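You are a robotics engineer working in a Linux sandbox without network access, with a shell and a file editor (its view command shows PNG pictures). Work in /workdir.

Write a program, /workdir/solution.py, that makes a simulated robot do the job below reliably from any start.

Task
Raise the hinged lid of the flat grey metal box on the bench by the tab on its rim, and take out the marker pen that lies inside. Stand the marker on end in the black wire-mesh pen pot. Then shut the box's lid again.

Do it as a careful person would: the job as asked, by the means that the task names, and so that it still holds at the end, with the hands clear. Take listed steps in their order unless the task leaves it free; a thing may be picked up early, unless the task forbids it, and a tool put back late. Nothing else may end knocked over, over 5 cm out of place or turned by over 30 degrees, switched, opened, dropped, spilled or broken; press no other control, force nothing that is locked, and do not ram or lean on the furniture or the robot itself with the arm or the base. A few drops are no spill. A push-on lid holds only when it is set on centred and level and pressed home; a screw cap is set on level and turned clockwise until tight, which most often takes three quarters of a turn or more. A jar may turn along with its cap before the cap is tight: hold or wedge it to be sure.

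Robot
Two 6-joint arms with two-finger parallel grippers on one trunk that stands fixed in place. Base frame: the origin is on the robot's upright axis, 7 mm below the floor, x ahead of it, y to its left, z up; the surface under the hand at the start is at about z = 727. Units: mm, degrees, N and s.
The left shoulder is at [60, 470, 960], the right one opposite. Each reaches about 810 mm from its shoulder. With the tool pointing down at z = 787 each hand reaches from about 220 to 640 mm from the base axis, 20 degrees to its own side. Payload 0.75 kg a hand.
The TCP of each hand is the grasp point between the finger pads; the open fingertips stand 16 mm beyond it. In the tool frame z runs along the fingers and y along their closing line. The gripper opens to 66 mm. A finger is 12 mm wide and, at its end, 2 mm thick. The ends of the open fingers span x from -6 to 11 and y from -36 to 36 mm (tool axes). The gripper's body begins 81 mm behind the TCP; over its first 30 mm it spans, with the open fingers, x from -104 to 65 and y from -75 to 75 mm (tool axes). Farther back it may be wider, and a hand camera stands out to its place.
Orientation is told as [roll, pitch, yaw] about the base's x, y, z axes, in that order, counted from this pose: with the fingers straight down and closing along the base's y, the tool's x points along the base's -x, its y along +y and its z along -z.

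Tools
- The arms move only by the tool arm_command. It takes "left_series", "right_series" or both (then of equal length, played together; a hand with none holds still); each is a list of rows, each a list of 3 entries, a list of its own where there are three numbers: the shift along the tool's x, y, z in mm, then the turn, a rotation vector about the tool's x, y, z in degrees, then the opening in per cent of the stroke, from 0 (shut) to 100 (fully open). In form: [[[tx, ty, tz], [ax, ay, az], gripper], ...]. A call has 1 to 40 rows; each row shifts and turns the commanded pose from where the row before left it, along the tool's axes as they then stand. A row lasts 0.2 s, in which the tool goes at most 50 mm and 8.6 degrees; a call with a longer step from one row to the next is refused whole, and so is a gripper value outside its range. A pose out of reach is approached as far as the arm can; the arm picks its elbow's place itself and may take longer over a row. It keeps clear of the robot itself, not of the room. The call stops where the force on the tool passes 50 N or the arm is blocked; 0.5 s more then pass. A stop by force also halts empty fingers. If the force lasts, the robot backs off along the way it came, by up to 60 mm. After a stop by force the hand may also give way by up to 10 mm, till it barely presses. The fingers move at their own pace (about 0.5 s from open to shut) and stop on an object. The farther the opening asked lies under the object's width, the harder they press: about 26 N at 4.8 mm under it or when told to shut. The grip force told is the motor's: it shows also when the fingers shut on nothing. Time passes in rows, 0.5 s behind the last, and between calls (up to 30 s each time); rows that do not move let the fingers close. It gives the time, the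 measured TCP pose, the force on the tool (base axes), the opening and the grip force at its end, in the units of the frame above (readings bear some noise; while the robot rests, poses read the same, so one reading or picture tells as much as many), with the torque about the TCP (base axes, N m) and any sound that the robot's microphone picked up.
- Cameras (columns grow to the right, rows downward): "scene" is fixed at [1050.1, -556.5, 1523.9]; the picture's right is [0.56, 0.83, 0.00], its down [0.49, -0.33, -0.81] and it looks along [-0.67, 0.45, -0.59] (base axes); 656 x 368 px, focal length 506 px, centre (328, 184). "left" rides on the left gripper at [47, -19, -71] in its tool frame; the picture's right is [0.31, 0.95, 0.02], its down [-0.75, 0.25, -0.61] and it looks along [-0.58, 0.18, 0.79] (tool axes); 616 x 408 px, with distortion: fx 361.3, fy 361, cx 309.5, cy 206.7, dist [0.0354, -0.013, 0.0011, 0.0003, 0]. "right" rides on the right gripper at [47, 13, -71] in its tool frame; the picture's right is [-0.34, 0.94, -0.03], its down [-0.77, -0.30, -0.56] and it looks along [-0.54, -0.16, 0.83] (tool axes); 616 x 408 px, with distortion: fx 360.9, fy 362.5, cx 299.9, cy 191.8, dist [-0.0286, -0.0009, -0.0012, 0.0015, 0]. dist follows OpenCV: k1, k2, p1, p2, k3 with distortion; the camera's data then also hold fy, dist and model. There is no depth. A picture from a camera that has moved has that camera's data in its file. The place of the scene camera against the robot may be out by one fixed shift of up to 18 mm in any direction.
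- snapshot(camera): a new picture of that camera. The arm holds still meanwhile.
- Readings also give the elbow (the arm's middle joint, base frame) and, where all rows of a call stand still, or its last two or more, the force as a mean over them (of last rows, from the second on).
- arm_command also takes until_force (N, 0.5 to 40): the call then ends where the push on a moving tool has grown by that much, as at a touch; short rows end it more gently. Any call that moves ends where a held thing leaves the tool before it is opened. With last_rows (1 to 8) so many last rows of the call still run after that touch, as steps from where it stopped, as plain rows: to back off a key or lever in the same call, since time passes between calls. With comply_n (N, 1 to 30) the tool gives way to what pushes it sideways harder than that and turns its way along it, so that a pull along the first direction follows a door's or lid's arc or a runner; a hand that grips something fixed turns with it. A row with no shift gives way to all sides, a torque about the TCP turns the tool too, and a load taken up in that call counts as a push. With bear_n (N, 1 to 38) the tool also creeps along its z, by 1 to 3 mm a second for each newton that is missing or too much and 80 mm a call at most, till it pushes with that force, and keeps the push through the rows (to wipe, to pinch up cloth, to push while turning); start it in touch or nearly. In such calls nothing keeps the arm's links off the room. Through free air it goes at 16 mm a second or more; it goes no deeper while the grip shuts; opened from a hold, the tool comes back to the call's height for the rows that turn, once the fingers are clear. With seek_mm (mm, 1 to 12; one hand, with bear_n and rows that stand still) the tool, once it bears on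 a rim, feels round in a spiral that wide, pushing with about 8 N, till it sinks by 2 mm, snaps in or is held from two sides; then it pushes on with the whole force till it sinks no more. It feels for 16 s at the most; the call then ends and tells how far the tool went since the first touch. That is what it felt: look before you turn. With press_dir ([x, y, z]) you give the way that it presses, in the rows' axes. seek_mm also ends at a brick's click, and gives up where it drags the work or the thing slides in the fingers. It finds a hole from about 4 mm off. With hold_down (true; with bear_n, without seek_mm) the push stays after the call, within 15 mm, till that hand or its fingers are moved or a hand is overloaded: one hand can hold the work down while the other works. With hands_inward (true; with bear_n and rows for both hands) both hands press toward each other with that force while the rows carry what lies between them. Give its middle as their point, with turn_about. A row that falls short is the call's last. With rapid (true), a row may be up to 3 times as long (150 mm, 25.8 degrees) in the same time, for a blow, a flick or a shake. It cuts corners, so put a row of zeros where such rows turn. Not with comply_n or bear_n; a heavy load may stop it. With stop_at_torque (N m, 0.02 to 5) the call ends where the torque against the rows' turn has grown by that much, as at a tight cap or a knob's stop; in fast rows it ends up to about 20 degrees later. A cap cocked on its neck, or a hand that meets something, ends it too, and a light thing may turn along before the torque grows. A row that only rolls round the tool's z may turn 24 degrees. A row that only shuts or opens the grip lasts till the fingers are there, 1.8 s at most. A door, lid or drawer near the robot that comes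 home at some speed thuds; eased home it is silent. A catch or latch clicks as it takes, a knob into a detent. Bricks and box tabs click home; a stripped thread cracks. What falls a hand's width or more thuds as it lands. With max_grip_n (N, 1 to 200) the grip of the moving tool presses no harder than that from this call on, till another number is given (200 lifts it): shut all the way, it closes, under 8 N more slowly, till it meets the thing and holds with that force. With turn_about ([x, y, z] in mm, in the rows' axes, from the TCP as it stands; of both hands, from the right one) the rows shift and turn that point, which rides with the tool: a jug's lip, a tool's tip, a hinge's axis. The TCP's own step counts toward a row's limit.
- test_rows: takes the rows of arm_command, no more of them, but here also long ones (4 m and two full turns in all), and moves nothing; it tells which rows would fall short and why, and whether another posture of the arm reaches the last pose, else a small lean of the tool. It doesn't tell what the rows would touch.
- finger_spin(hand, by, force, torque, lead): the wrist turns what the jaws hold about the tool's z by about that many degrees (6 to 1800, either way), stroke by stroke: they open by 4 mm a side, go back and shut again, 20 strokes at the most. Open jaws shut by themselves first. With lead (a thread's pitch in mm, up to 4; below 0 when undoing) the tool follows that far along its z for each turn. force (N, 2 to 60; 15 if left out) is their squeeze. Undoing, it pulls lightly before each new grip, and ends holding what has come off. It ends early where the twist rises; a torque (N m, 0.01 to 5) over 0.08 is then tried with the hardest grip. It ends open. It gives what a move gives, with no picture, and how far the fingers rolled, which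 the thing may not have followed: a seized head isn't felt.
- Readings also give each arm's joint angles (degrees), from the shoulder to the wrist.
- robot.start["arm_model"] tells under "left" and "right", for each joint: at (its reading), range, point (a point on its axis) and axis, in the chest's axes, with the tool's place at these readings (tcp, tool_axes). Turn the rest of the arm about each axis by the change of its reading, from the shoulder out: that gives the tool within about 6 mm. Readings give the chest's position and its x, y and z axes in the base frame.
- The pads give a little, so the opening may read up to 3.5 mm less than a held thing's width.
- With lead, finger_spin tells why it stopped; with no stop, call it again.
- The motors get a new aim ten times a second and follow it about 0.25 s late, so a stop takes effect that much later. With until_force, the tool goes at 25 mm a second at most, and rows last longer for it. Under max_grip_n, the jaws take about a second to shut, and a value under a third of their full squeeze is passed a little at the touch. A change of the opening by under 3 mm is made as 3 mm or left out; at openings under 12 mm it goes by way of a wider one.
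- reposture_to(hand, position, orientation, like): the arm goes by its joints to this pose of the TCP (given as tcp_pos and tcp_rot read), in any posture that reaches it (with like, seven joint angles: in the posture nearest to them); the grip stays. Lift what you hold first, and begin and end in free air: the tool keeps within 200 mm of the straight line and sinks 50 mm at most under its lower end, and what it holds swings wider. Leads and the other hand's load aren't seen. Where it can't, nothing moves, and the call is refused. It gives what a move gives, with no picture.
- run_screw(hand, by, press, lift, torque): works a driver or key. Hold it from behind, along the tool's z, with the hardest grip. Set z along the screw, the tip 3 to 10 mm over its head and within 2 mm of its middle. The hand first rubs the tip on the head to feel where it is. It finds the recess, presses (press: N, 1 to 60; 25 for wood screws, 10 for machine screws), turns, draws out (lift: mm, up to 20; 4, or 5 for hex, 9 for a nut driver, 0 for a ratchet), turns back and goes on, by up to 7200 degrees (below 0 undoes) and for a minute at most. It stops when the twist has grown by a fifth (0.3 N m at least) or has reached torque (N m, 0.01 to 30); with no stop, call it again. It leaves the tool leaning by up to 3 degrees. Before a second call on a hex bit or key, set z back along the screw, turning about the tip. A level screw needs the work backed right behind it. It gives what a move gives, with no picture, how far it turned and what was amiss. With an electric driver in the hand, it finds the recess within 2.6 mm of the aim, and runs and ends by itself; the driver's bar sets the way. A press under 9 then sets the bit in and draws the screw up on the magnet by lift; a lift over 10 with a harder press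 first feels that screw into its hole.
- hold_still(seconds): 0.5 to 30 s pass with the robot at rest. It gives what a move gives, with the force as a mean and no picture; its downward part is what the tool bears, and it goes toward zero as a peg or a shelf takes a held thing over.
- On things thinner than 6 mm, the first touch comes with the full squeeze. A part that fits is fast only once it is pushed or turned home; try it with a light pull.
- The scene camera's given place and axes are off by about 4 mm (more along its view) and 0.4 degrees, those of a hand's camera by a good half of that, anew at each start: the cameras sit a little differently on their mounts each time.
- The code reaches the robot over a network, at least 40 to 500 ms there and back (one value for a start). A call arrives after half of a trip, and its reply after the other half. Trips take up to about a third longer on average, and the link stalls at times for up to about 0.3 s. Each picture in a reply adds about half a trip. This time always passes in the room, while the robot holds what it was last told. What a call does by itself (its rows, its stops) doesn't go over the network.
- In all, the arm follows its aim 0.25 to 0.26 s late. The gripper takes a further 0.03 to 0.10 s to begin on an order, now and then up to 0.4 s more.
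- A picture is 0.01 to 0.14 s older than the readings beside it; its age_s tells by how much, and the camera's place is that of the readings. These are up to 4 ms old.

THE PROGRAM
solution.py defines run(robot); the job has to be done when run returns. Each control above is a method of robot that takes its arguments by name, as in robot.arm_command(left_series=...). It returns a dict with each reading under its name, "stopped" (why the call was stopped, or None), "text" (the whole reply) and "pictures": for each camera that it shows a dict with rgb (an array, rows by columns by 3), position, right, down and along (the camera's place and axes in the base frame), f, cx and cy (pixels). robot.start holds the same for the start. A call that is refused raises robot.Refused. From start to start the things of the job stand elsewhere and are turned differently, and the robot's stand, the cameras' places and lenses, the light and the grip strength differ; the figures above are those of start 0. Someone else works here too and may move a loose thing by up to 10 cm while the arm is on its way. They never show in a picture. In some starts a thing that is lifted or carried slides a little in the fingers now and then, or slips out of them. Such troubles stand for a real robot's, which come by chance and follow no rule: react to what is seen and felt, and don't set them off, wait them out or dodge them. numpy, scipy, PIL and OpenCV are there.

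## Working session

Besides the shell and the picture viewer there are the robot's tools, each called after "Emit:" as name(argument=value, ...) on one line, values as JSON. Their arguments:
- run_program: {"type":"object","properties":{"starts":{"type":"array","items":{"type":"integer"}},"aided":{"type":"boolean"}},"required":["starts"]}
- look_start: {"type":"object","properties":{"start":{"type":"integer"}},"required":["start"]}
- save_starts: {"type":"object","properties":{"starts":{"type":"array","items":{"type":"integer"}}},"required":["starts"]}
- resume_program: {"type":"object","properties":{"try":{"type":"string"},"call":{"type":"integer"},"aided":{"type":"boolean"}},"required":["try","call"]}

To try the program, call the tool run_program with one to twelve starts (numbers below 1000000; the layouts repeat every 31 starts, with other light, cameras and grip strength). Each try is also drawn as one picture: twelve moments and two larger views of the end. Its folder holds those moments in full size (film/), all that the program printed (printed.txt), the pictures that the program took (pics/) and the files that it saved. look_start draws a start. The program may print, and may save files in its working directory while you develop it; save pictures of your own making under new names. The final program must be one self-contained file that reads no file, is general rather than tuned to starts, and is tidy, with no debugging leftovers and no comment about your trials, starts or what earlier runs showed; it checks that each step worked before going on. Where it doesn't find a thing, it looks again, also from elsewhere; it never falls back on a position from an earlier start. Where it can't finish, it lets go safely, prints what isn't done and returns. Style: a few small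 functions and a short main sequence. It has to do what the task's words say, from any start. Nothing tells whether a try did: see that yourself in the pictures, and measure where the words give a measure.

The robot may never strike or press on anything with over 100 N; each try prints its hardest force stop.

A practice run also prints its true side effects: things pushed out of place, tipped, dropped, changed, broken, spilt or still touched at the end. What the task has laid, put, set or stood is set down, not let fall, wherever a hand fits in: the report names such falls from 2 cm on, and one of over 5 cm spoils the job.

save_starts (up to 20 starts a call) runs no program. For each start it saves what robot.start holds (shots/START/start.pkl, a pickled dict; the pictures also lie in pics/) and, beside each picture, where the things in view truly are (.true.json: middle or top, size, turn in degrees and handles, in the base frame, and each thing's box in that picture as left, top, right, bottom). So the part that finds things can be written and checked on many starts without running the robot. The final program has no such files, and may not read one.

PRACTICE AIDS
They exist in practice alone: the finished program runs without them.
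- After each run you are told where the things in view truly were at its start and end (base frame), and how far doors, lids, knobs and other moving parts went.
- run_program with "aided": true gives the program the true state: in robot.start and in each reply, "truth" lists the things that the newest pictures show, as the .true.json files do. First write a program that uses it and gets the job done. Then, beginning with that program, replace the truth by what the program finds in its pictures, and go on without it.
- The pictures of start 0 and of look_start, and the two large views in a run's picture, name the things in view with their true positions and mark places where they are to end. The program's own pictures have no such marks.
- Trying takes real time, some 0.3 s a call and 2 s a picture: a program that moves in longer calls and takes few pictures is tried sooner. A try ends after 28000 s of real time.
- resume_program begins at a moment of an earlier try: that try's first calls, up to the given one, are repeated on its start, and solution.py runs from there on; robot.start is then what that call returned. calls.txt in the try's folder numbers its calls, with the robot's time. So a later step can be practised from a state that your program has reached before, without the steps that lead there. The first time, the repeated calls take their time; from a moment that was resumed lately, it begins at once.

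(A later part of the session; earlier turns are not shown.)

```bash
cd /workdir && cat src/c_*.py src/d_*.py
```

```text
# ---------------------------------------------------------------- seeing

class View:
    """A picture with its lens, its edges by direction, and its camera's pose for a given state."""
    DIRECTIONS = 12

    def __init__(self, picture, camera):
        self.camera, self.rgb = camera, picture['rgb']
        self.focal = np.array([picture['f'], picture.get('fy', picture['f'])])
        self.centre = np.array([picture['cx'], picture['cy']])
        self.lens = picture.get('dist', np.zeros(5))
        self.free = np.pad(np.ones(np.subtract(self.rgb.shape[:2], 6), np.uint8), 3)
        self.tone = cv2.GaussianBlur(np.log(self.rgb.astype(np.float32) + 25), (0, 0), 0.9)
        gx, gy = cv2.Sobel(self.tone, -1, 1, 0) / 8, cv2.Sobel(self.tone, -1, 0, 1) / 8
        self.slopes = np.dstack([(gx * gx).mean(2), (gx * gy).mean(2), (gy * gy).mean(2)])
        self.trace_edges(1, 0.004)

    def trace_edges(self, clutter, grain):
        """Rate each pixel as an edge of each direction, against the slopes around it and the picture's grain."""
        xx, xy, yy = cv2.split(cv2.GaussianBlur(self.slopes, (0, 0), 0.8))
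        level = clutter * cv2.GaussianBlur(np.sqrt(xx + yy), (0, 0), 5) + grain
        self.edges = [(((yy - xx) * np.cos(a) - 2 * xy * np.sin(a) - 0.6 * (xx + yy)) / (1.6 * level ** 2))
                      .clip(0, 1).astype(np.float32)
                      for a in np.arange(self.DIRECTIONS) * 2 * np.pi / self.DIRECTIONS]
        self.spread = {}

    def project(self, points):
        """Pixels of points given in the camera's axes."""
        xy = points[..., :2] / np.maximum(points[..., 2:], 1)
        r2 = np.minimum((xy ** 2).sum(-1, keepdims=True), 2)
        k1, k2, p1, p2, _ = self.lens
        bent = xy * (1 + k1 * r2 + k2 * r2 ** 2 + 2 * xy.clip(-2, 2) @ [[p2], [p1]]) + r2 * [p2, p1]
        return bent * self.focal + self.centre

    def cover(self, points):
        """Leave out what a convex body (camera's axes) covers."""
        cv2.fillConvexPoly(self.free, cv2.convexHull(self.project(points).astype(np.int32)), 0)

    def index(self, pixels):
        x, y = np.moveaxis(np.rint(pixels.clip(0, np.subtract(self.free.shape[::-1], 1))).astype(int), -1, 0)
        return y, x

    def support(self, samples, reach, unseen=0.3):
        """For each edge sample, how well (0 to 1) an edge of its direction shows within reach pixels."""
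        if reach not in self.spread:
            disc = cv2.getStructuringElement(cv2.MORPH_ELLIPSE, (2 * reach + 1,) * 2)
            self.spread[reach] = np.array([cv2.GaussianBlur(cv2.dilate(e * self.free, disc), (0, 0), 0.6 * reach)
                                           for e in self.edges])
        pixels = self.project(samples)
        way = pixels[..., 1, :] - pixels[..., 0, :]
        kind = np.rint(np.arctan2(way[..., 1], way[..., 0]) * self.DIRECTIONS / np.pi).astype(int)
        y, x = self.index(pixels[..., 0, :])
        return np.where(self.free[y, x], self.spread[reach][kind % self.DIRECTIONS, y, x], unseen)

    def nearest_edges(self, samples, reach):
        """The edge pixel across each sample, and the edge's normal weighted by its trustworthiness."""
        pixels, each = self.project(samples), np.arange(len(samples))
        normal = unit(pixels[:, 1] - pixels[:, 0] + 1e-9) @ [[0, 1], [-1, 0]]
        steps = np.arange(-reach, reach + 0.1, 0.25)
        line = (pixels[:, :1].clip(-99, 9999) + steps[:, None] * normal[:, None]).astype(np.float32)
        xx, xy, yy = cv2.split(cv2.remap(self.slopes, line, None, cv2.INTER_CUBIC))
        nx, ny = normal.T[:, :, None]
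        strength = np.sqrt(np.maximum(5 * (xx * nx * nx + 2 * xy * nx * ny + yy * ny * ny) - 4 * (xx + yy), 0))
        best = (strength * np.exp(-0.7 * (steps / reach) ** 2)).argmax(1)
        usable = self.free[self.index(line)].all(1) & (np.abs(steps[best]) < reach)
        blur = 1 + 0.5 * self.focal[0] / np.maximum(samples[:, 0, 2], 30)
        return line[each, best], normal * (usable * np.minimum(strength[each, best] / 0.03, 1) / blur)[:, None]


class World:
    """Gaussian belief about the things and about the errors of the arms and cameras."""

    def __init__(self):
        self.slots, self.mean, self.cov = {}, np.zeros(0), np.zeros((0, 0))
        self.random, self.troubles = np.random.default_rng(0), 0

    def whim(self, count=None):
        """Random numbers that grow with each trouble, so that a step is not tried again in just the same way."""
        return self.troubles * self.random.uniform(-1, 1, count)

    def assume(self, name, mean, spread):
        """Set some values anew, independent of all that is known."""
        if name not in self.slots:
            self.slots[name] = slice(len(self.mean), len(self.mean) + len(spread))
            self.mean, self.cov = np.r_[self.mean, spread], block_diag(self.cov, np.diag(spread))
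        slot = self.slots[name]
        self.mean[slot], self.cov[slot], self.cov[:, slot] = mean, 0, 0
        self.loosen(name, spread)

    def loosen(self, name, spread):
        self.cov[self.slots[name], self.slots[name]] += np.diag(np.square(spread))

    def state(self, values=None):
        return {name: (self.mean if values is None else values)[slot].copy() for name, slot in self.slots.items()}

    def fit(self, view, shape, occluders=box_blocks, tries=4000, fewest=25):
        """Match a shape's edges to a view: the belief that would follow, and the share of edges found."""
        self.assume('wobble', 0, [0.5] * 3 + [0.1] * 3)
        root = np.linalg.cholesky(self.cov + 1e-10 * np.eye(len(self.mean)))

        def seen(z):
            s = self.state(self.mean + root @ z)
            return apply(inv(view.camera(s)), shape(s))

        def linearise(z):
            s = self.state(self.mean + root @ z)
            points, eye = shape(s)[:, 0], view.camera(s)[:3, 3]
            shown = np.ones(len(points), bool)
            for T, block in occluders(s):
                shown &= ~hidden(apply(inv(T), points), apply(inv(T), eye), block)
            samples, shown[0] = seen(z), True
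            return samples[shown], np.array([seen(z + e / 100) - samples for e in np.eye(len(z))])[:, shown] * 100

        fits = []
        for z in self.search(view, *linearise(np.zeros(len(root))), tries):
            for reach in (6, 3, 2):
                samples, slope = linearise(z)
                z, samples, information = self.refine(view, samples, slope, z, reach)
            found = np.where(samples[:, 0, 2] < 120, view.support(samples, 3, np.nan), view.support(samples, 1, np.nan))
            score = np.nansum(found) / max(np.isfinite(found).sum(), fewest) - 0.004 * z @ z
            evidence = np.nansum(found - 0.3) - z @ z / 2
            fits.append(Fit(score, evidence, self.mean + root @ z, root @ inv(information) @ root.T))
        return max(fits, key=lambda fit: fit.score)

    def search(self, view, samples, slope, tries):
        """Coarse to fine random search over the belief; gives the few best deviations from it."""
        thin = len(samples) // 120 + 1
        samples, slope = samples[::thin], slope[:, ::thin]
        moves = view.project(samples[:, 0] + slope[:, :, 0] / 100) - view.project(samples[:, 0])
        moves = moves.clip(-2, 2).reshape(len(slope), -1) * 100 / np.sqrt(len(samples))
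        modes, size, _ = np.linalg.svd(moves, full_matrices=False)
        modes, size = modes[:, :8], size[:8] + 1e-6
        slope = np.tensordot(modes.T, slope, 1)

        def rate(z, reach):
            return view.support(samples + np.tensordot(z, slope, 1), reach).mean(-1) - 0.004 * (z ** 2).sum(-1)

        z = self.random.normal(size=(tries, len(size))) * np.minimum(size / 4, 1.2)
        for reach, keep in ((10, 80), (5, 40), (3, 16), (1, 6)):
            z = z[np.argsort(-rate(z, reach))[:keep]]
            for _ in range(6):
                near = z[:, None] + self.random.normal(size=(keep, 16, len(size))) * np.minimum(reach / size, 1) / 2
                near[:, 0] = z
                z = near[np.arange(keep), rate(near, reach).argmax(1)]
        return z[np.argsort(-rate(z, 1))[:3]] @ modes.T

    @staticmethod
    def refine(view, samples, slope, z, reach):
        """Draw the samples onto the nearest edges by robust least squares."""
        edge, normal = view.nearest_edges(samples, reach)
        for _ in range(4):
            pixels = view.project(samples[:, 0])
            miss = ((pixels - edge) * normal).sum(-1)
            J = ((view.project(samples[:, 0] + slope[:, :, 0] / 100) - pixels) * normal).sum(-1) * 100
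            weighted = J / (1 + (2 * miss) ** 2)
            information = weighted @ J.T + np.eye(len(z))
            step = -np.linalg.solve(information, weighted @ miss + z)
            z, samples = z + step, samples + np.tensordot(step, slope, 1)
        return z, samples, information

    def accept(self, fit, least=0.5):
        if fit.score >= least:
            self.mean, self.cov = fit.mean, fit.cov
        return fit.score >= least


def camera_pose(picture):
    return frame(picture['position'], picture['along'], picture['down'])


def scene_view(reply):
    picture = reply['pictures']['scene']
    return View(picture, lambda s: camera_pose(picture) @ pose(*s['scene camera'].reshape(2, 3)))


# ---------------------------------------------------------------- moving

class Arm:
    """One arm. Poses and angles are true ones: the joint errors in the belief are allowed for."""
    JOINTS = [0, 1, 3, 4, 5, 6]
    HOME = np.array([15., -20, 95, 0, 90, 15])
    STROKE, BENT = 66, 55
    BALLS = [*product((-10, 10), (-62, -31, 0, 31, 62), [-92], [26]), (-82, 0, -122, 40), (-40, 0, -122, 26),
             (0, 0, -125, 36), (0, 0, -165, 36), (0, 0, -205, 40)]

    def __init__(self, robot, world, side):
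        self.robot, self.world, self.side, self.partner = robot, world, side, None
        model = robot.start['arm_model'][side]
        self.zero, limits, axes, points = (np.array(model[key])[self.JOINTS]
                                           for key in ('at', 'range', 'axis', 'point'))
        self.limits = limits.T + np.outer([1, -1], [7, 7, 15, 7, 7, 7])
        self.pivots, self.twists = points + robot.start['chest position'], np.zeros((6, 4, 4))
        self.twists[:, :3, :3] = np.cross(np.eye(3), unit(axes)[:, None])
        self.twists[:, :3, 3] = np.cross(self.pivots, unit(axes))
        self.rest = frame(robot.start[side + '_tcp_pos'], model['tool_axes'][2], model['tool_axes'][1])
        self.mount = inv(self.rest) @ camera_pose(robot.start['pictures'][side])
        self.body = np.array([*self.BALLS, (*apply(self.mount, (0, 0, -12)), 22)])
        self.command, self.lead, self.opening, self.viewed = self.rest, np.zeros(6), self.STROKE, self.zero
        self.note(robot.start)
        world.assume(side + ' joints', 0, [1, 1, 1, 2, 2, 2.5])
        world.assume(side + ' sag', 0, [0, 0.4, 0.5, 0.6, 0.6, 0])
        world.assume(side + ' camera', 0, [2, 2, 4] + [0.3] * 3)

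    def note(self, reply):
        """Keep the readings; the tool's position is told more finely than the joint angles, and sharpens them."""
        q = np.array(reply[self.side + '_joint angles'])[self.JOINTS]
        J, miss = self.jacobian(q)[:3], reply[self.side + '_tcp_pos'] - self.forward(q)[:3, 3]
        self.joints = q + J.T @ np.linalg.solve(J @ J.T + np.eye(3), miss)
        self.width, self.pinching = reply[self.side + '_grip_width'], reply[self.side + '_finger_force'] > 6

    def links(self, q):
        """How each link has moved since the start."""
        a = np.radians(q - self.zero)[:, None, None]
        turns = np.eye(4) + np.sin(a) * self.twists + (1 - np.cos(a)) * self.twists @ self.twists
        return list(accumulate(turns, np.matmul))

    def forward(self, q):
        return self.links(q)[-1] @ self.rest

    def spine(self):
        """Points along the arm as it stands, from the elbow to the fingers."""
        corners = [*map(apply, self.links(self.joints), self.pivots), self.forward(self.joints)[:3, 3]]
        return np.linspace(corners[2:-1], corners[3:], 4).reshape(-1, 3)

    def jacobian(self, q):
        """Shift and turn of the tool for a degree of each joint."""
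        T = self.forward(q)
        return np.array([change(T, self.forward(q + e / 10)) for e in np.eye(6)]).T * 10

    def error(self, q, s):
        """By how much the links stand off the motors' angles."""
        return s[self.side + ' joints'] - s[self.side + ' sag'] * self.jacobian(q)[2] / 9

    def angles(self):
        return self.joints + self.error(self.joints, self.world.state())

    def tool(self):
        return self.forward(self.angles())

    def clearance(self, s, opening=None, load=()):
        """A function of the tool's pose: the room that each part of the hand has to spare."""
        balls = [*self.body, *load]
        for sign, back in product((-1, 1), (0, 15, 30, 50, 70)):
            corners = finger(sign, opening or self.opening or self.width, back)[1]
            balls += [(*corner, 1 + 0.1 * back) for corner in corners]
        balls, room = np.array(balls), free_room(s, self.partner.spine())
        return lambda T: room(apply(T, balls[:, :3])) - balls[:, 3]

    def lowest(self, T):
        """Height of the lowest part of the hand's body at a pose."""
        return (apply(T, self.body[:, :3])[:, 2] - self.body[:, 3]).min()

    def plan(self, wish, seeds, s=None, opening=None):
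        """Joint angles near a seed that bring the terms of wish(tool pose) to zero and keep the hand clear.

        The robot guards its trunk by its own readings, so the hand has to be clear of it by those too.
        """
        s = s or self.world.state()
        spare, error = self.clearance(s, opening), self.error(seeds[0], s)

        def terms(q, seed):
            T = self.forward(q)
            guard = distance(apply(self.forward(q - error), self.body[:, :3]), TRUNK) - self.body[:, 3] + 4
            return np.r_[wish(T), 0.5 * np.minimum(spare(T), 0), 2 * np.minimum(guard, 0),
                         0.3 * min(q[2] - self.BENT, 0), 0.02 * (q - seed)]

        results = [least_squares(terms, np.clip(seed, *self.limits), bounds=self.limits, args=[seed],
                                 ftol=1e-4, max_nfev=60) for seed in seeds]
        best = cheapest(results)
        return Plan(best.cost, best.x)

    def reach(self, T, seed, stiffness=3):
        """Joint angles for a pose. With little stiffness the hand turns aside where it would not be clear."""
        return self.plan(lambda now: change(now, T) * np.repeat([3, stiffness], 3), [seed]).angles

    def travel(self, goal, pace=40, load=()):
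        """Go to some joint angles through free air, raising the shoulder on the way as far as it takes."""
        spare = self.clearance(self.world.state(), load=load)
        for _ in range(3):
            paths = [joint_path(self.angles(), goal, lift).clip(*self.limits) for lift in (0, 8, 16, 24, 32)]
            path = max(paths, key=lambda path: min(30, *(spare(self.forward(q)).min() for q in path[1:-1])))
            arrived = self.drive(path[2::2], pace)
            resting = self.forward(self.joints + self.lead)
            if (norm(change(resting, self.command).reshape(2, 3), axis=1) > (12, 2)).any():
                self.command = resting
            if arrived:
                return
        raise Failed('the arm did not get there')

    def go_home(self):
        self.opening = self.STROKE
        self.travel(self.HOME)

    def slide(self, T, pace=20, within=np.inf):
        """Go straight to a pose, and correct until the tool is within so many mm of it."""
        for _ in range(3):
            path = [self.angles()]
            for step in between(self.tool(), T, 15, 5):
                path.append(self.reach(step, path[-1]))
            self.drive(path[1:], pace)
            miss = norm(change(self.tool(), T)[:3])
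            if miss < within:
                return
        if miss > within + 12:
            raise Failed('the hand is held up')

    def drive(self, path, pace):
        """Go through joint angles at pace mm a row, leading each joint by its play against friction."""
        s, q, poses = self.world.state(), self.joints, [self.command]
        J = self.jacobian(q)
        lead = np.linalg.solve(J.T @ J + 0.01 * np.eye(6), J.T @ change(self.forward(q), self.command))
        lead = lead.clip(*(play(q) + np.outer([-1, 1], [0.2, 0.8, 0.5, 0.3, 0.3, 0.3])))
        for goal in path:
            goal = goal - self.error(goal, s)
            speeds = np.array([self.jacobian(p) @ (goal - q) for p in (q, goal)]).reshape(2, 2, 3)
            count = int(max(np.abs(goal - q).max() / 6, (norm(speeds, axis=2) / [pace, 6]).max())) + 1
            for step in [(goal - q) / count] * count:
                q = q + step
                lead = (lead + 4 * step).clip(np.minimum(play(q)[0], lead), np.maximum(play(q)[1], lead))
                poses += between(poses[-1], self.forward(q + lead), 49, 8.4)
        self.lead = lead
        return self.send(poses[1:] + poses[-1:])

    def send(self, poses):
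        """Command poses, one a row; tells whether all were played. Being stopped by force is a failure."""
        for first in range(0, len(poses), 40):
            trail = [self.command, *poses[first:first + 40]]
            steps = [inv(A) @ B for A, B in zip(trail, trail[1:])]
            rows = [[step[:3, 3].tolist(), turn_of(step).tolist(), 100 * self.opening / self.STROKE] for step in steps]
            reply = self.robot.arm_command(**{self.side + '_series': rows})
            self.note(reply)
            short = re.search(r'out of reach.*?row (\d+)', reply['text'])
            self.command = self.forward(self.joints) if reply['stopped'] else trail[int(short[1]) if short else -1]
            if reply['stopped'] and 'left the tool' not in reply['stopped']:
                raise Failed(reply['stopped'])
            if reply['stopped'] or short:
                return False
        return True

    def grip(self, opening):
        self.opening = min(opening, self.STROKE)
        self.send([self.command] * 3)

    def view(self):
        """What the hand's camera shows now, less the fingers. The joints' errors drift from view to view."""
        q = self.joints
        self.world.loosen(self.side + ' joints', [0.05 * np.sqrt(norm(q - self.viewed))] * 6)
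        self.viewed = q

        def mount(s):
            return self.mount @ pose(*s[self.side + ' camera'].reshape(2, 3))

        def tool(s):
            return self.forward(q + self.error(q, s)) @ pose(*s['wobble'].reshape(2, 3))

        view = View(self.robot.snapshot(camera=self.side)['pictures'][self.side], lambda s: tool(s) @ mount(s))
        for sign in (-1, 1):
            view.cover(apply(inv(mount(self.world.state())), finger(sign, self.width, 60, 1).reshape(-1, 3)))
        return view

    def look(self, target, offset, aim=(0, 0, 0)):
        """Take a picture of a target from about that offset, with the target in line with a point of the tool."""
        offset = offset + 4 * self.world.whim(3)

        def wish(T):
            camera = T @ self.mount
            return np.r_[60 * (unit(target - camera[:3, 3]) - unit(apply(T, aim) - camera[:3, 3])),
                         0.05 * (camera[:3, 3] - target - offset)]

        self.travel(self.plan(wish, [self.HOME]).angles)
        return self.view()

    def calibrate_camera(self):
        """Find where the camera sits from the look of the open fingers."""
        edges = finger_edges(self.width)
        view = View(self.robot.start['pictures'][self.side],
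                    lambda s: self.mount @ pose(*s[self.side + ' camera'].reshape(2, 3)))
        self.world.accept(self.world.fit(view, lambda s: edges, lambda s: []), 0.4)


def cheapest(options):
    return min(options, key=lambda option: option.cost)


def play(q):
    """How far each joint's command has to lead it, backward and forward, to overcome friction and weight."""
    return np.array([[-0.15, -0.95 - 1.6 * np.sin(np.radians(q[1])), -0.6, -0.3, -0.35, -0.25],
                     [0.15, 0.7, 0.45, 0.2, 0.25, 0.25]])


def joint_path(start, goal, lift):
    """Joint angles from start to goal, the shoulder lifted on the way. The rolls pause while the wrist is straight."""
    share = np.linspace(0, 1, 25)
    path = start + np.outer(share, goal - start)
    rolled = np.cumsum(np.minimum(np.abs(path[1:, 4] + path[:-1, 4]) / 50, 1) ** 3 + 1e-3)
    path[1:, 3::2] = start[3::2] + np.outer(rolled / rolled[-1], (goal - start)[3::2])
    path[:, 1] -= lift * np.minimum(1, 4 * np.minimum(share, 1 - share))
    return path


def between(A, B, mm, degrees):
    """Poses along the straight way from A to B, in steps no longer than that."""
    shift, turn = change(A, B).reshape(2, 3)
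    n = int(max(norm(shift) / mm, norm(turn) / degrees)) + 1
    return [pose(shift * k / n, turn * k / n, A[:3, 3]) @ A for k in range(1, n + 1)]
```

```bash
cd /workdir && cat src/e_*.py src/f_*.py
```

```text
# ---------------------------------------------------------------- finding the things

def refit(world, view, name, shape, leap, **options):
    """Fit a thing where it was or, if that fits clearly better, where someone may have moved it."""
    fits = []
    for share in (0.015, 1):
        trial = deepcopy(world)
        trial.loosen(name, np.multiply(leap, share))
        fits.append(trial.fit(view, shape, **options))
    return fits[int(fits[1].score > fits[0].score + 0.1)]


def find_box(world, view):
    """Update the box and whether its lid is open or shut; tells whether the view shows it."""
    fits = []
    for angle in (0, LID_OPEN):
        trial = deepcopy(world)
        trial.assume('lid', angle, [0.2])
        fits.append(refit(trial, view, 'box', box_edges, (55, 55, 12), tries=15000, fewest=60))
    return world.accept(max(fits, key=lambda fit: fit.evidence), 0.48)


def find_pot(world, view):
    """Update the pot, whose edges are faint against the bench; tells whether the view shows it."""
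    keen = copy(view)
    keen.trace_edges(0.8, 0.001)
    return world.accept(refit(world, keen, 'pot', pot_edges, (60, 60), fewest=100), 0.45)


# Pairs of patches on one side of the marker, the first brighter than the second.
# A patch is a few spots, each so many mm from the middle toward the cap, and so many mm across.
MARKER_SPOTS = np.array(
    [[[(s + k, 6) for k in range(0, 20, 4)], [(s + k, 11.5) for k in range(0, 20, 4)]] for s in (-56, -30, -4)]
    + [[[(s + k, 13) for k in range(0, 20, 4)], [(s + k, 6) for k in range(0, 20, 4)]] for s in (24, 46)]
    + [[[(bright, t) for t in range(1, 6)], [(dark, t) for t in range(1, 6)]]
       for bright, dark in ((13, 22), (-56, -65), (72, 63))])


def marker_judge(world, view):
    """A function that rates middles and axes by how well the view shows a white barrel and a dark cap there."""
    camera = inv(view.camera(world.state()))
    tones = cv2.GaussianBlur(np.dstack([view.tone.min(2), view.tone.max(2)]), (0, 0), 1)
    channel = (np.arange(len(MARKER_SPOTS)) >= 3).astype(int).reshape(-1, 1, 1, 1)

    def judge(middle, axis, spots):
        middle, axis = apply(camera, middle), axis @ camera[:3, :3].T
        across = np.cross(unit(middle), axis)
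        y, x = view.index(view.project(middle + np.tensordot([spots, spots * (1, -1)], [axis, unit(across)], 1)))
        tone, seen = tones[y, x, channel].mean(3), view.free[y, x].all((2, 3))
        edges = (np.tanh(2.5 * (tone[:, :, 0] - tone[:, :, 1])) * seen).min(0).mean(0)
        contrast = tone[:, :3, 0].mean((0, 1)) - tone[:, 3:5, 1].mean((0, 1))
        return edges * np.clip(contrast / 0.8, 0, 1) * np.minimum(2 * norm(across, axis=1), 1) ** 2

    return judge


def find_marker(world, judges, place, span, tries=30000, doubt=0):
    """The best rated marker. place turns numbers within span into middles and axes; doubt favours small ones."""
    def rate(numbers, spots=MARKER_SPOTS):
        scores = [judge(*place(*numbers.T), spots) for judge in judges]
        return np.mean(scores, axis=0) - doubt * np.square(numbers / span).sum(1)

    numbers = world.random.uniform(-1, 1, (tries, len(span))) * span
    coarse = [rate(part, MARKER_SPOTS[:, :, 2:3]) for part in np.array_split(numbers, 40)]
    numbers = numbers[np.argsort(-np.concatenate(coarse))[:60]]
    for step in np.geomspace(4, 0.4, 12):
        near = numbers[:, None] + world.random.normal(0, step, (60, 30, len(span)))
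        near[:, 0] = numbers
        near = near.clip(np.negative(span), span)
        numbers = near[np.arange(60), rate(near.reshape(-1, len(span))).reshape(60, -1).argmax(1)]
    scores = rate(numbers)
    return Marker(scores.max(), *(vectors[scores.argmax()] for vectors in place(*numbers.T)))


def lying_marker(world, view, near, span):
    """The likeliest marker that lies wholly in the box or wholly on the bench, within span mm of a place."""
    s, by_looks = world.state(), marker_judge(world, view)
    box = inv(box_pose(s))

    def place(x, y, yaw):
        middle = np.c_[near[0] + x, near[1] + y, 0 * x + s['bench'] + MARKER_RADIUS]
        middle[:, 2] += FLOOR * (distance(apply(box, middle), WALLS) < 0)
        return middle, np.c_[np.cos(np.radians(yaw)), np.sin(np.radians(yaw)), 0 * yaw]

    def judge(middle, axis, spots):
        walls = distance(apply(box, ends_of(middle, axis)), WALLS)
        return by_looks(middle, axis, spots) * ((walls < 8).all(0) | (walls > -8).all(0))

    return find_marker(world, [judge], place, (span, span, 190), 4000 + 5 * span ** 2)


def still_lies(world, view, marker):
    """Whether light still meets dark sharply along the marker's line; either end of it in view will do."""
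    line = marker.middle + np.outer(np.linspace(-0.62, 0.62, 80) * MARKER_LENGTH, marker.axis)
    y, x = view.index(view.project(apply(inv(view.camera(world.state())), line)))
    without_glints = cv2.erode(view.tone, np.ones((21, 21)))
    tone, seen = without_glints[y, x].mean(1), view.free[y, x]
    return (np.abs(tone[3:] - tone[:-3]) * seen[3:] * seen[:-3]).max() > 0.8


def held_marker(arm, judges, grasp):
    """The marker upright in the hand, where it may have slid along its length or swivelled between the pads."""
    T = arm.tool()
    pads, axis, along = apply(T, PADS), T[:3, :3] @ grasp.axis, (grasp.middle - PADS) @ grasp.axis

    def place(x, y, slide, swivel, lean):
        axes = unit(axis + np.tan(np.radians([swivel, lean])).T @ [np.cross(T[:3, 1], axis), T[:3, 1]])
        return pads + np.c_[x, y, 0 * x] + (along + slide)[:, None] * axes, axes

    return find_marker(arm.world, judges, place, (28, 28, 30, 35, 9), 100000, doubt=0.08)


def standing_marker(world, view):
    """The likeliest marker that stands on the pot's floor."""
    s = world.state()

    def place(x0, y0, x1, y1, end):
        up = unit(np.c_[x1 - x0, y1 - y0, 0 * end + POT_HEIGHT - FLOOR])
        foot = np.c_[x0, y0, 0 * end] + np.r_[s['pot'], s['bench'] + FLOOR + 2]
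        return foot + up * MARKER_LENGTH / 2, up * np.sign(end)[:, None]

    return find_marker(world, [marker_judge(world, view)], place, (30,) * 5)


# ---------------------------------------------------------------- the lid

SIDEWAYS = np.array([[57., 40, 124, -5, -55, 80], [68, 35, 120, 40, -30, 45]])
TAB_INSET, SLACK_UNDER, SLACK_OVER = 17, 4.2, 2.7
LID_ANGLES, LOOK_ANGLE = range(0, LID_OPEN + 1, 7), 42


def fingertips(s, T, opening):
    """The upper and the lower fingertip in the lid's axes, from where the tab's left end meets the lid."""
    return apply(inv(lid_pose(s)) @ T, [(-6, -opening / 2, 16), (-6, opening / 2, 16)]) - (*TAB[1][:2], TAB[0][2])


def at_tab(s, tilt):
    """Wish for the fingertips above and below the tab, coming from its left with about this tilt (a sine).

    The hand turns less than the lid, which brings the lower finger well under the tab.
    The upper one keeps a gap to the lid's wall, widest where a push would shift the box most,
    less the bite: what the wall proved farther away than it looks.
    """
    lag = np.interp(s['lid'][0], (7, 49), (-0.05, 0.45))
    gap = np.interp(s['lid'][0], (0, 14, 42, 63, 91), (3.5, 1.5, 1.5, 4.5, 1.5)) - s['bite'][0]
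    axes = unit(lid_pose(s)[:3, :3])

    def wish(T):
        _, y, z = T[:3, :3].T @ axes
        upper, lower = fingertips(s, T, cage_opening(s, T))
        slack = lower @ y - max(lower[1] * y[1], 0)
        return [5 * (upper[0] + gap), 2 * (max(upper[1], lower[1]) + TAB_INSET), 3 * (slack - SLACK_UNDER),
                40 * (y[0] - lag), 15 * min(z[0] - 0.62, 0), 6 * (y[1] - tilt), 25 * max(y[1] - 0.55, 0)]

    return wish


def slant_at_tab(s, T):
    """By how much (sines) the fingers' closing line slants across the tab and along it."""
    return np.clip(unit(lid_pose(s)[:3, :2].T) @ T[:3, 1], -0.8, 0.8)


def cage_opening(s, T):
    """Opening that leaves the tab its slack between the fingers, so that it can swivel there."""
    (depth, _, thickness), slant = np.subtract(*TAB[::-1]), np.abs(np.arcsin(slant_at_tab(s, T)))
    return (thickness + SLACK_UNDER + SLACK_OVER + np.tan(slant) @ (depth / 2, TAB_INSET + 5)) / np.cos(slant[1])


def lid_arc(arm):
    """For each of the lid's angles, the joint angles and the opening that keep the tab between the fingers.

    While the lid is low the hand is tilted, so that the lower fingertip clears the rim's step behind the tab.
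    """
    s, seeds, tilt, arc = arm.world.state(), SIDEWAYS, 0, {}
    for angle in LID_ANGLES:
        s['lid'][0] = angle
        q = arm.plan(at_tab(s, max(tilt, np.interp(angle, (0, 14, 42, 49), (0.1, 0.35, 0.35, 0)))), seeds, s, 35).angles
        seeds, tilt = [q], 0.75 * max(slant_at_tab(s, arm.forward(q))[1], 0)
        arc[angle] = Hold(q, cage_opening(s, arm.forward(q)))
    return arc


def off_tab(arm, q, out, up=0):
    """Joint angles with the fingers so much farther out from the lid and up, the hand turned aside if need be."""
    T = pose(up * UP - out * unit(lid_pose(arm.world.state())[:3, 0])) @ arm.forward(q)
    return arm.reach(T, q, 0.3) if out else q


def take_tab(arm, angle):
    """Close in on the tab, looking on the way. The upper fingertip has to stay over the lid's narrow wall."""
    q, opening = lid_arc(arm)[angle]
    arm.opening = min(opening + 18, arm.STROKE)
    arm.travel(off_tab(arm, q, 20, 30 if angle else 70))
    for out, pace in ((14, 20), (0, 5)):
        if not arm.world.accept(arm.world.fit(arm.view(), tab_edges), 0.45):
            raise Failed('the tab is not where it was')
        T = arm.forward(off_tab(arm, lid_arc(arm)[angle].angles, out))
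        arm.slide(T @ pose((0, 7 if angle else 0, 0)), pace, within=3 + out / 4)


def feel_lid(arm):
    """With the fingers round the open lid's tab, rest a fingertip on the lid's wall to learn where that is."""
    q, opening = lid_arc(arm)[LID_OPEN]
    arm.grip(opening)
    arm.slide(pose(13 * unit(lid_pose(arm.world.state())[:3, 0])) @ arm.forward(q), 3)
    if arm.pinching and arm.width > opening + 1.5:
        raise Failed('the tab is not loose between the fingers')
    upper, _ = fingertips(arm.world.state(), arm.tool(), arm.width)
    arm.world.assume('bite', np.clip(upper[0] + 1.5, -4, 10), [0])


def swing_lid(arm, angles):
    """Lead the lid by its tab through the angles, with a look on the way, and ease it home. Tight fingers give way."""
    world, arc, relief = arm.world, lid_arc(arm), 0
    for before, angle in zip(angles, angles[1:]):
        arm.opening = min(max(arc[before].opening, arc[angle].opening) + relief, arm.STROKE)
        arm.drive([arc[angle].angles], np.interp(abs(angle - angles[-1]), (0, 7, 14), (1.5, 4, 10)))
        relief += 4 * arm.pinching
        if angle == LOOK_ANGLE:
            world.assume('lid', angle - 2, [2])
            world.loosen('box', (3, 2, 0.5))
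            if world.accept(world.fit(arm.view(), tab_edges), 0.45):
                world.assume('bite', 0, [0])
            arc = lid_arc(arm)
    world.assume('lid', angles[-1], [0.2])
    world.loosen('box', (3, 3, 1))


def leave_tab(arm, angle):
    arm.grip(arm.opening + 10)
    q = arm.angles()
    arm.slide(arm.forward(off_tab(arm, q, 25 if angle else 16)), 8)
    arm.slide(arm.forward(off_tab(arm, q, 25, 25 if angle else 70)))
    arm.opening = arm.STROKE


def look_at_box(arm, offset):
    """Find the box with the hand's camera, from elsewhere and with the scene camera's help if need be."""
    for shift in ((0, 0, 0), (0, 0, 60), (0, 130, 60), (0, -130, 60)):
        s = arm.world.state()
        target = apply(box_pose(s), (40, 0, 100) if is_open(s) else (-20, 0, 79))
        if find_box(arm.world, arm.look(target + shift, offset)):
            return
        find_box(arm.world, scene_view(arm.robot.snapshot(camera='scene')))
    raise Failed('the box was not found')


def set_lid(arm, opened):
    """Open or shut the lid, and see that it stays so."""
    look_at_box(arm, (-130, 110, 320))
    if is_open(arm.world.state()) != opened:
        if opened:
            look_at_box(arm, (-150, 130, 200))
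        angles = LID_ANGLES if opened else LID_ANGLES[::-1]
        take_tab(arm, angles[0])
        if not opened:
            feel_lid(arm)
        swing_lid(arm, angles)
        leave_tab(arm, angles[-1])
        look_at_box(arm, (-170, 130, 280))
    if is_open(arm.world.state()) != opened:
        arm.world.assume('bite', arm.world.state()['bite'] + 3, [0])
        raise Failed('the lid did not come along')
    arm.go_home()
```

```bash
cd /workdir && cat src/g_*.py src/h_*.py; cat dev/wrap.py; cat dev/build.sh dev/brief.sh dev/ed.py
```

```text
# ---------------------------------------------------------------- the marker

GRASP_OFFSET, CLUTTER_HEIGHT, OVER_POT = 40, 70, POT_HEIGHT + 25
POT_VIEWS = (-50, -160, 230), (150, -60, 230), (-100, 110, 240)
WATCH_FROM = 240, 490
DOWNWARD = np.array([[50., 35, 85, 0, 50, roll] for roll in (-140, 0, 140)])
LEVEL = np.array([[40., 20, 140, 0, -45, 0], [15, 30, 130, -80, -65, 20], [15, 30, 130, -80, -55, -150],
                  [50, 25, 130, 70, -60, -30]])


def in_tool(T, marker):
    return marker._replace(middle=apply(inv(T), marker.middle), axis=marker.axis @ T[:3, :3])


def foot_of(grasp):
    """The held marker's far end, and the direction toward it (tool axes)."""
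    way = grasp.axis * np.sign((grasp.middle - PADS) @ grasp.axis)
    return grasp.middle + way * MARKER_LENGTH / 2, way


def as_load(grasp):
    """Balls (tool axes and radius) that take in the held marker."""
    return [(*(grasp.middle + along * grasp.axis), 15) for along in range(-60, 61, 30)]


def plan_pick(arm, marker, grasp, seeds=DOWNWARD):
    """A plan and an opening that put the fingers round the lying marker, as in grasp, with no wall between them."""
    box = inv(box_pose(arm.world.state()))
    spot = marker.middle + marker.axis * ((PADS - grasp.middle) @ grasp.axis)
    wall = distance(apply(box, spot), WALLS)
    opening = np.interp(abs(wall), (12, 36), (30, 40))
    fingers = np.concatenate([np.linspace(*finger(sign, opening, 80), 9) for sign in (-1, 1)])[:, 1::2].reshape(-1, 3)

    def wish(T):
        miss, points = apply(T, PADS) - spot, apply(box @ T, fingers)
        spare = np.maximum(np.sign(wall) * distance(points, WALLS), points[:, 2] - BODY[1][2])
        return np.r_[3 * (miss[2] - 6 * abs(T[2, 1])), 2 * miss @ marker.axis, 0.4 * miss,
                     max(abs(miss @ T[:3, 1]) + MARKER_RADIUS - opening / 2, 0), np.minimum(spare - 1, 0),
                     60 * (T[:3, :3] @ grasp.axis - marker.axis), 15 * T[2, 1], 30 * max(T[2, 2] + 0.6, 0)]

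    return arm.plan(wish, seeds, opening=opening), opening


def plan_lay(arm, grasp):
    """A plan for the held marker lying lengthwise in the box, a little to the right of its middle."""
    box = box_pose(arm.world.state())
    places = [Marker(1, apply(box, (0, -15, FLOOR + MARKER_RADIUS)), end * unit(box[:3, 1])) for end in (1, -1)]
    return cheapest(plan_pick(arm, place, grasp)[0] for place in places)


def plan_stand(arm, grasp, seeds=LEVEL):
    """A plan for the held marker nearly upright, with its foot on the middle of the pot's floor."""
    s, (foot, way) = arm.world.state(), foot_of(grasp)

    def wish(T):
        lean = T[:3, :3] @ way + UP
        return np.r_[3 * (apply(T, foot) - np.r_[s['pot'], s['bench'] + FLOOR - 4] - 25 * lean), 12 * lean,
                     100 * max(norm(lean) - 0.2, 0), 0.5 * min(arm.lowest(T) - s['bench'][0] - CLUTTER_HEIGHT, 0)]

    return arm.plan(wish, seeds, opening=30)


def choose_grasp(arm, marker, plan_put):
    """The grasp (the marker in tool axes) that suits both picking up and putting down, with the angles for picking."""
    choices = []
    for slant in np.radians([50, 60, 70, 80, 90, -50, -60, -70]):
        way = np.array([np.sin(slant), 0, np.cos(slant)])
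        grasps = [Marker(1, PADS + GRASP_OFFSET * way, end * way) for end in (1, -1)]
        put = plan_put(arm, grasps[0])
        for grasp in grasps:
            pick, _ = plan_pick(arm, marker, grasp)
            choices.append(Choice(pick.cost + put.cost + 6 * (slant < 0) + 2 * arm.world.whim(), grasp, pick.angles))
    return cheapest(choices)


def look_at_pot(arm, offset, height=70):
    """Find the pot with the hand's camera, from elsewhere and with the scene camera's help if need be."""
    for shift in ((0, 0, 0), (0, 0, 50), (0, 120, 50), (0, -120, 50), (100, 0, 50)):
        s = arm.world.state()
        view = arm.look(np.r_[s['pot'], s['bench'] + height] + shift, offset)
        if find_pot(arm.world, view):
            return view
        find_pot(arm.world, scene_view(arm.robot.snapshot(camera='scene')))
    raise Failed('the pen pot was not found')


def seek_marker(arm, in_box):
    """The lying marker, if looks into the box, or else at the bench around the box and the pot, show it."""
    box, pot = arm.world.state()['box'][:2], arm.world.state()['pot']
    around = [*(pot + [(60, 90), (-70, 90), (0, -110)]), *(box + [(-130, 0), (0, -170)])]
    for place in box + [(0, 0), (-20, 60), (20, -50)] if in_box else around:
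        view = arm.look(np.r_[place, arm.world.state()['bench']], (-50, -100, 330), aim=(14, 0, 0))
        find_box(arm.world, view)
        marker = lying_marker(arm.world, view, place, 170)
        if marker.score > 0.5:
            return marker
    return None


def marker_in_pot(arm):
    arm.opening = arm.STROKE
    return any(standing_marker(arm.world, look_at_pot(arm, offset)).score > 0.45 for offset in POT_VIEWS)


def holds_marker(arm):
    return arm.opening == 0 and 12 < arm.width < 25


def check_hold(arm):
    if not holds_marker(arm):
        raise Failed('the marker is not in the fingers')


def over(T, height):
    """A pose raised by about that much in the plane between its fingers, and so away from a wall that it leans from."""
    return pose(height * unit(UP - T[2, 1] * T[:3, 1])) @ T


def lower(arm, T):
    """Come down on a pose from just above it, without sideways corrections once the hand may touch."""
    arm.slide(over(T, 17), 15, within=3.5)
    arm.slide(T, 4, within=8)


def closer_look(arm, marker, q):
    """The marker as seen whole from above its grasp, where the arm's errors are nearly those of the grasp."""
    above = over(arm.forward(q), 110)

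    def wish(T):
        rays = unit(apply(inv(T @ arm.mount), ends_of(marker.middle, marker.axis)))
        shift, turn = change(T, above).reshape(2, 3)
        return np.r_[shift * (0.05, 0.05, 0.3), shift @ T[:3, 1], turn, 200 * np.maximum(np.abs(rays[:, 1]) - 0.37, 0)]

    arm.travel(arm.plan(wish, [q]).angles)
    view = arm.view()
    arm.world.accept(arm.world.fit(view, box_edges))
    closer = lying_marker(arm.world, view, marker.middle, 30)
    if closer.score < 0.4 or closer.axis @ marker.axis < 0.95:
        raise Failed('the marker has moved')
    return closer


def close_on_marker(arm, T):
    """Go down and grip. Wide fingers are narrowed above the box's floor, lest they drag the box along."""
    if arm.opening > 35:
        arm.slide(over(T, 7), 4)
        arm.grip(25)
    arm.slide(T, 4)
    arm.grip(0)
    check_hold(arm)


def pick_marker(arm, marker, choice):
    """Come down on the marker, looking on the way, grip it and lift it; gives the grasp as it turned out."""
    world, (cost, grasp, q) = arm.world, choice
    if cost > 150:
        raise Failed('the marker lies out of reach')
    for _ in range(2):
        marker = closer_look(arm, marker, q)
        pick, arm.opening = plan_pick(arm, marker, grasp, [q])
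        T = arm.forward(pick.angles)
        arm.slide(over(T, 17), 15, within=3.5)
        if still_lies(world, arm.view(), marker):
            break
    world.loosen('box', (4, 4, 1))
    close_on_marker(arm, T)
    grasp = in_tool(arm.tool(), marker)
    arm.slide(over(T, 120), 15)
    check_hold(arm)
    return grasp


def line_up(arm, watcher, grasp):
    """Hold the marker upright over the pot, as the other hand's camera sees both; gives the pose to set it down."""
    seeds, seen = LEVEL, None
    for _ in range(5):
        seeds = [plan_stand(arm, seen or grasp, seeds).angles]
        above = pose(OVER_POT * UP) @ arm.forward(seeds[0])
        if seen and norm(change(arm.tool(), above)) < 25:
            arm.slide(above, 10, within=5)
            return arm.forward(seeds[0])
        arm.travel(arm.reach(above, seeds[0]), 25, as_load(grasp))
        check_hold(arm)
        offsets = [(x - arm.world.state()['pot'][0], 240, 230) for x in WATCH_FROM]
        held = held_marker(arm, [marker_judge(arm.world, look_at_pot(watcher, at, 110)) for at in offsets], grasp)
        seen = in_tool(arm.tool(), held) if held.score > 0.3 else grasp
    raise Failed('the marker could not be lined up with the pot')


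def insert_marker(arm, watcher, grasp):
    """Lower the marker onto the pot's floor, and see that the pot is still round it."""
    for _ in range(3):
        T, pot = line_up(arm, watcher, grasp), arm.world.state()['pot']
        lower(arm, T)
        find_pot(arm.world, watcher.view())
        if norm(arm.world.state()['pot'] - pot) < 20:
            return
        arm.slide(pose(OVER_POT * UP) @ T, 15)
    raise Failed('the pot is not round the marker')


def let_go(arm):
    """Open the fingers and back out of where the hand is."""
    arm.grip(max(arm.opening, 32))
    T, q = arm.tool(), arm.angles()
    back = arm.forward(arm.plan(lambda now: 0.2 * change(now, T @ pose((0, 0, -35))), [q]).angles)
    arm.slide(back, 8)
    arm.slide(pose(90 * UP) @ back, 15)


def lay_marker(arm, grasp):
    """Lay the held marker down in the box, and go home."""
    q = plan_lay(arm, grasp).angles
    arm.travel(arm.reach(over(arm.forward(q), 120), q), 25, as_load(grasp))
    lower(arm, arm.forward(q))
    let_go(arm)
    arm.go_home()


def stand_marker(arm, watcher, grasp):
    """Stand the held marker in the pot; if that fails on the way, lay it back in the box."""
    try:
        insert_marker(arm, watcher, grasp)
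    except Failed:
        if holds_marker(arm):
            watcher.go_home()
            arm.slide(pose(100 * UP) @ arm.tool())
            lay_marker(arm, grasp)
        raise
    let_go(arm)
    watcher.go_home()


def fetch_marker(arm, helper, marker):
    """Pick the marker up and give the grasp. If it lies out of good reach, the other hand first brings it nearer."""
    choice = choose_grasp(arm, marker, plan_stand)
    if choice.cost > 50 and (other := choose_grasp(helper, marker, plan_lay)).cost < choice.cost - 10:
        arm.go_home()
        lay_marker(helper, pick_marker(helper, marker, other))
        marker = seek_marker(arm, in_box=True)
        if not marker:
            raise Failed('the marker is not where it was laid')
        choice = choose_grasp(arm, marker, plan_stand)
    return pick_marker(arm, marker, choice)


def move_marker(arm, helper):
    """Get the marker into the pot, from the box or from where it fell, and see that it stands there."""
    look_at_pot(arm, POT_VIEWS[0])
    for in_box in (True, False):
        marker = seek_marker(arm, in_box)
        if marker:
            stand_marker(arm, helper, fetch_marker(arm, helper, marker))
        if marker_in_pot(arm):
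            return arm.go_home()
    raise Failed('the marker is not in the pot')


# ---------------------------------------------------------------- the job

def survey(robot):
    """The two arms, with a first belief about the box and the pot, sought on the bench by the scene camera."""
    world = World()
    world.assume('wobble', 0, [1] * 6)
    world.assume('scene camera', 0, [10] * 3 + [0.5] * 3)
    world.assume('bench', 722, [12])
    world.assume('box', (410, 0, 0), [60, 120, 10])
    world.assume('box size', 1, [0.06])
    world.assume('lid', 0, [0.2])
    world.assume('bite', 0, [0])
    world.assume('pot', (330, -220), [60, 120])
    arms = Arm(robot, world, 'left'), Arm(robot, world, 'right')
    for arm, partner in zip(arms, arms[::-1]):
        arm.partner = partner
        arm.calibrate_camera()
        with suppress(Failed):
            arm.go_home()
    view = scene_view(robot.snapshot(camera='scene'))
    find_box(world, view)
    find_pot(world, view)
    return arms


def withdraw(arm):
    """Let go, back out of where the hand is, and go home."""
    if arm.tool()[2, 3] < arm.world.state()['bench'] + 270:
        with suppress(Failed):
            let_go(arm)
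    with suppress(Failed):
        arm.go_home()


def attempt(name, step, arms, tries=10):
    """Try a step until it has worked, withdrawing after each trouble; tells whether it did."""
    for troubles in range(tries):
        arms[0].world.troubles = troubles
        try:
            step()
            return True
        except (Failed, arms[0].robot.Refused) as trouble:
            print(f'trying to {name}: {trouble}')
            for arm in arms:
                withdraw(arm)
    return False


def run(robot):
    left, right = survey(robot)
    steps = {'open the box': lambda: set_lid(left, opened=True),
             'stand the marker in the pot': lambda: move_marker(right, helper=left),
             'shut the box': lambda: set_lid(left, opened=False)}
    for done, (name, step) in enumerate(steps.items()):
        if not attempt(name, step, (left, right)):
            print('not done:', ', '.join(list(steps)[done:]))
            return




# ---- development recorder
import pickle as _pickle, time as _time, traceback as _tb, os as _os
np.set_printoptions(suppress=True, linewidth=250, precision=1)
_OUT = _os.environ.get('DEVOUT', '.')
def dbg(*a):
    with open(_OUT + '/dbg.txt', 'a') as f: print(*a, file=f)
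class _Rec:
    def __init__(s, robot): s._r = robot; s.start = robot.start; s.Refused = robot.Refused; s.log = [('start', {}, robot.start)]
    def __getattr__(s, name):
        def call(**kw):
            r = getattr(s._r, name)(**kw); s.log.append((name, kw, r)); n = len(s.log) - 1
            note = [x for x in r['text'].split('\n') if not x.startswith(('left_', 'right_', 'chest', 'time_s', 'taken')) and 'allow a turn' not in x and 'stops so far' not in x]
            if name in ('arm_command', 'reposture_to'):
                side = kw.get('hand', 'left' if 'left_series' in kw else 'right')
                dbg(n, r['time_s'], side, len(kw.get(side + '_series', [])), 'p', r[side + '_tcp_pos'], 'q', np.delete(r[side + '_joint angles'], 2).round().astype(int).tolist(), 'F', np.round(r[side + '_ft_force']).astype(int).tolist(), 'w', r[side + '_grip_width'], r[side + '_finger_force'], *(['NOTE', note, r['stopped']] if note or r['stopped'] else []))
            elif note: dbg(n, name, note)
            if name == 'snapshot':
                for t in r.get('truth', []):
                    v = {'marker pen': lambda: (t['centre'], t.get('yaw'), t.get('tilt'), t.get('size')), 'cash box lid': lambda: (t['now'], t['pivot']), 'pen pot': lambda: t.get('centre')}.get(t['name'], lambda: None)()
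                    if v and _SEEN.get(t['name']) != v: dbg('   T', t['name'], v); _SEEN[t['name']] = v
            return r
        return call
_run, _fit = run, World.fit
_SEEN = {}; _REC = [None]; _N = [0]
def _draw(view, pts, label):
    _N[0] += 1; im = np.ascontiguousarray((255 * (view.rgb[:, :, ::-1] / 255.) ** .75).astype(np.uint8))
    for p, q in pts:
        if np.isfinite(q) and np.abs(p).max() < 5000: cv2.circle(im, tuple(int(v) for v in p.round()), 1, (0, int(255 * q), int(255 * (1 - q))), -1)
    cv2.putText(im, label, (5, im.shape[0] - 8), 0, .7, (0, 255, 255), 2); cv2.imwrite(_OUT + '/fit%03d.jpg' % _N[0], im)
_FITS = []
def _fit2(self, view, shape, occluders=box_blocks, *a, **k):
    fit = _fit(self, view, shape, occluders, *a, **k); _FITS.append((fit, view, shape, occluders)); return fit
_accept = World.accept
def _accept2(self, fit, least=0.5):
    _, view, shape, occluders = [f for f in _FITS if f[0] is fit][0]; s = self.state(fit.mean); n = len(_REC[0].log) - 1; name = shape.__name__.split('_')[0].replace('tab', 'box')
    E = shape(s); eye = view.camera(s)[:3, 3]; shown = np.ones(len(E), bool)
    for T, block in occluders(s): shown &= ~hidden(apply(inv(T), E[:, 0]), apply(inv(T), eye), block)
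    E = apply(inv(view.camera(s)), E[shown]); _draw(view, zip(view.project(E[:, 0]), view.support(E, 1, np.nan)), '%d %s %.2f' % (n, name, fit.score))
    dbg(n, 'FIT', _N[0], name, '%.2f' % fit.score, 'ok' if fit.score >= least else 'REJ', *(['(' + ' '.join('%.2f/%.0f' % f[0][:2] for f in _FITS) + ')'] if len(_FITS) > 1 else []), *[f'{s[k].round(3 if "size" in k else 1).tolist()}' for k in s if k.split()[0] in name.replace('box', 'box lid bench')])
    _FITS.clear(); return _accept(self, fit, least)
World.fit, World.accept = _fit2, _accept2
_find_marker, _judge = find_marker, marker_judge
def marker_judge(world, view):
    j = _judge(world, view); j.view, j.C = view, inv(view.camera(world.state())); _LAST[0] = j; return j
_LAST = [None]
def find_marker(world, judges, place, *a_, **k_):
    m = _find_marker(world, judges, place, *a_, **k_); n = len(_REC[0].log) - 1; kind = place.__qualname__.split('_')[0]
    for j in judges:
        if not hasattr(j, 'view'): j = _LAST[0]
        view, C = j.view, j.C; c, a = apply(C, m.middle), C[:3, :3] @ m.axis; t = unit(np.cross(c, a)); sc = j(m.middle[None], m.axis[None], MARKER_SPOTS)[0]
        _draw(view, [(view.project(c + p[0] * a + k * p[1] * t), 1 - i) for pair in MARKER_SPOTS for i, pp in enumerate(pair) for p in pp[::2] for k in (1, -1)], '%d %s %.2f' % (n, kind, sc))
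        dbg(n, 'MARK', _N[0], kind, '%.2f' % sc, m.middle.round(1).tolist(), m.axis.round(2).tolist())
    return m
_swing = swing_lid
def swing_lid(arm, angles):
    out = []; drive = arm.drive; last = [None]
    def gap():
        s = arm.world.state(); p = (apply(inv(box_pose(s)) @ arm.tool(), (-6, -arm.width / 2, 16)) - HINGE) * s['box size']
        return np.hypot(p[0], p[2]) - 170.8 * s['box size'][0] + s['bite'][0]
    def d(*a):
        if last[0] is not None and abs(gap() - last[0]) > 1e-6: dbg('CORR %+.1f' % (gap() - last[0]))
        drive(*a); last[0] = gap(); out.append('%.0f' % gap())
    arm.drive = d
    try: _swing(arm, angles)
    finally: del arm.drive; dbg('SWING', *out)
_feel = feel_lid
def feel_lid(arm):
    _feel(arm); dbg('CORR bite%+.1f' % arm.world.state()['bite'][0])
_still = still_lies
def still_lies(world, view, m):
    P = view.project(apply(inv(view.camera(world.state())), m.middle + np.outer(np.linspace(-0.54, 0.54, 70) * MARKER_LENGTH, m.axis))); y, x = view.index(P); t = cv2.erode(view.tone, np.ones((21, 21)))[y, x].mean(1)[view.free[y, x] > 0]; st = np.abs(t[3:] - t[:-3]).max()
    _draw(view, zip(P, view.free[y, x]), 'still %.2f' % st); dbg('CORR #%d:%.1f' % (_N[0], st)); return _still(world, view, m)
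_slide = Arm.slide
def _slide2(arm, T, pace=20, *a, **k):
    try: _slide(arm, T, pace, *a, **k)
    finally:
        if pace == 4: d = change(T, arm.tool())[:3]; dbg('CORR y%+.0fz%+.0f' % (d @ T[:3, 1], d[2]))
Arm.slide = _slide2
_choose = choose_grasp
def choose_grasp(*a):
    r = _choose(*a); dbg('GRASP', r[1].middle, r[1].axis.round(2).tolist(), r[2]); dbg('CORR _%s%.0f$%.0f' % (a[0].side[0], np.degrees(np.arcsin(foot_of(r[1])[1][0].clip(-1, 1))), r[0])); return r
_print = print
def print(*a, **k):
    if 'file' not in k: dbg('PRINT', *a)
    _print(*a, **k)
def run(robot):
    rec = _REC[0] = _Rec(robot)
    try: _run(rec)
    except Exception: dbg(_tb.format_exc()); print(_tb.format_exc()[-400:])
    finally:
        if _OUT == '.': _pickle.dump(rec.log, open('log.pkl', 'wb'))
cd /workdir; cat src/[a-z]_*.py dev/wrap.py > solution.py; python3 -c "import solution"
# one compact paragraph per run
for d in /workdir/runs/$1; do echo "== $(basename $d)"; python3 - $d <<'PY'
import sys,re
out=[]
for l in open(sys.argv[1]+'/dbg.txt'):
    l=l.strip().replace(', ',',').replace('.0,',',').replace('.0]',']'); w=l.split()
    if 'lambda' in l and 'REJ' not in l or not w: continue
    if len(w)>1 and w[1]=='FIT': out.append(w[3][0]+w[4][2:]+('!' if w[5]=='REJ' else ''))
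    elif len(w)>1 and w[1]=='MARK': out.append('#'+w[2]+w[3][0].upper()+w[4][2:])
    elif w[0]=='SWING': r=list(map(int,w[1:])); out.append(f'r{min(r)}-{max(r)}'+'*'*(len(r)-15))
    elif w[0]=='CORR': out.append('c'+w[1])
    elif 'NOTE' in l: out.append(f'<{w[0]} {w[2]} '+l.split('NOTE')[1][3:].replace('stopped in row','row').replace('heard: ','').replace(' hand out of reach,approached as far as the arm can','').replace("'] None",'')[:70]+'>')
    elif w[0]=='PRINT': out.append('\n  '+l.split(':')[-1]+'\n ')
    elif l.startswith('T marker'): out.append('M'+','.join(l[14:].split(',')[:5]))
    elif l.startswith('T pen'): out.append('P'+w[-1])
    elif l.startswith('T cash'): out.append('B'+w[-1][:-6].replace('[','')+')')
    elif w[0]=='Traceback': out.append('CRASH')
print(*out)
PY
done
def sub(p,*pairs):
    p='/workdir/src/'+p if '/' not in p else '/workdir/'+p; t=open(p).read()
    for a,b in pairs:
        assert a in t,(p,a); t=t.replace(a,b,1)
    open(p,'w').write(t)
```

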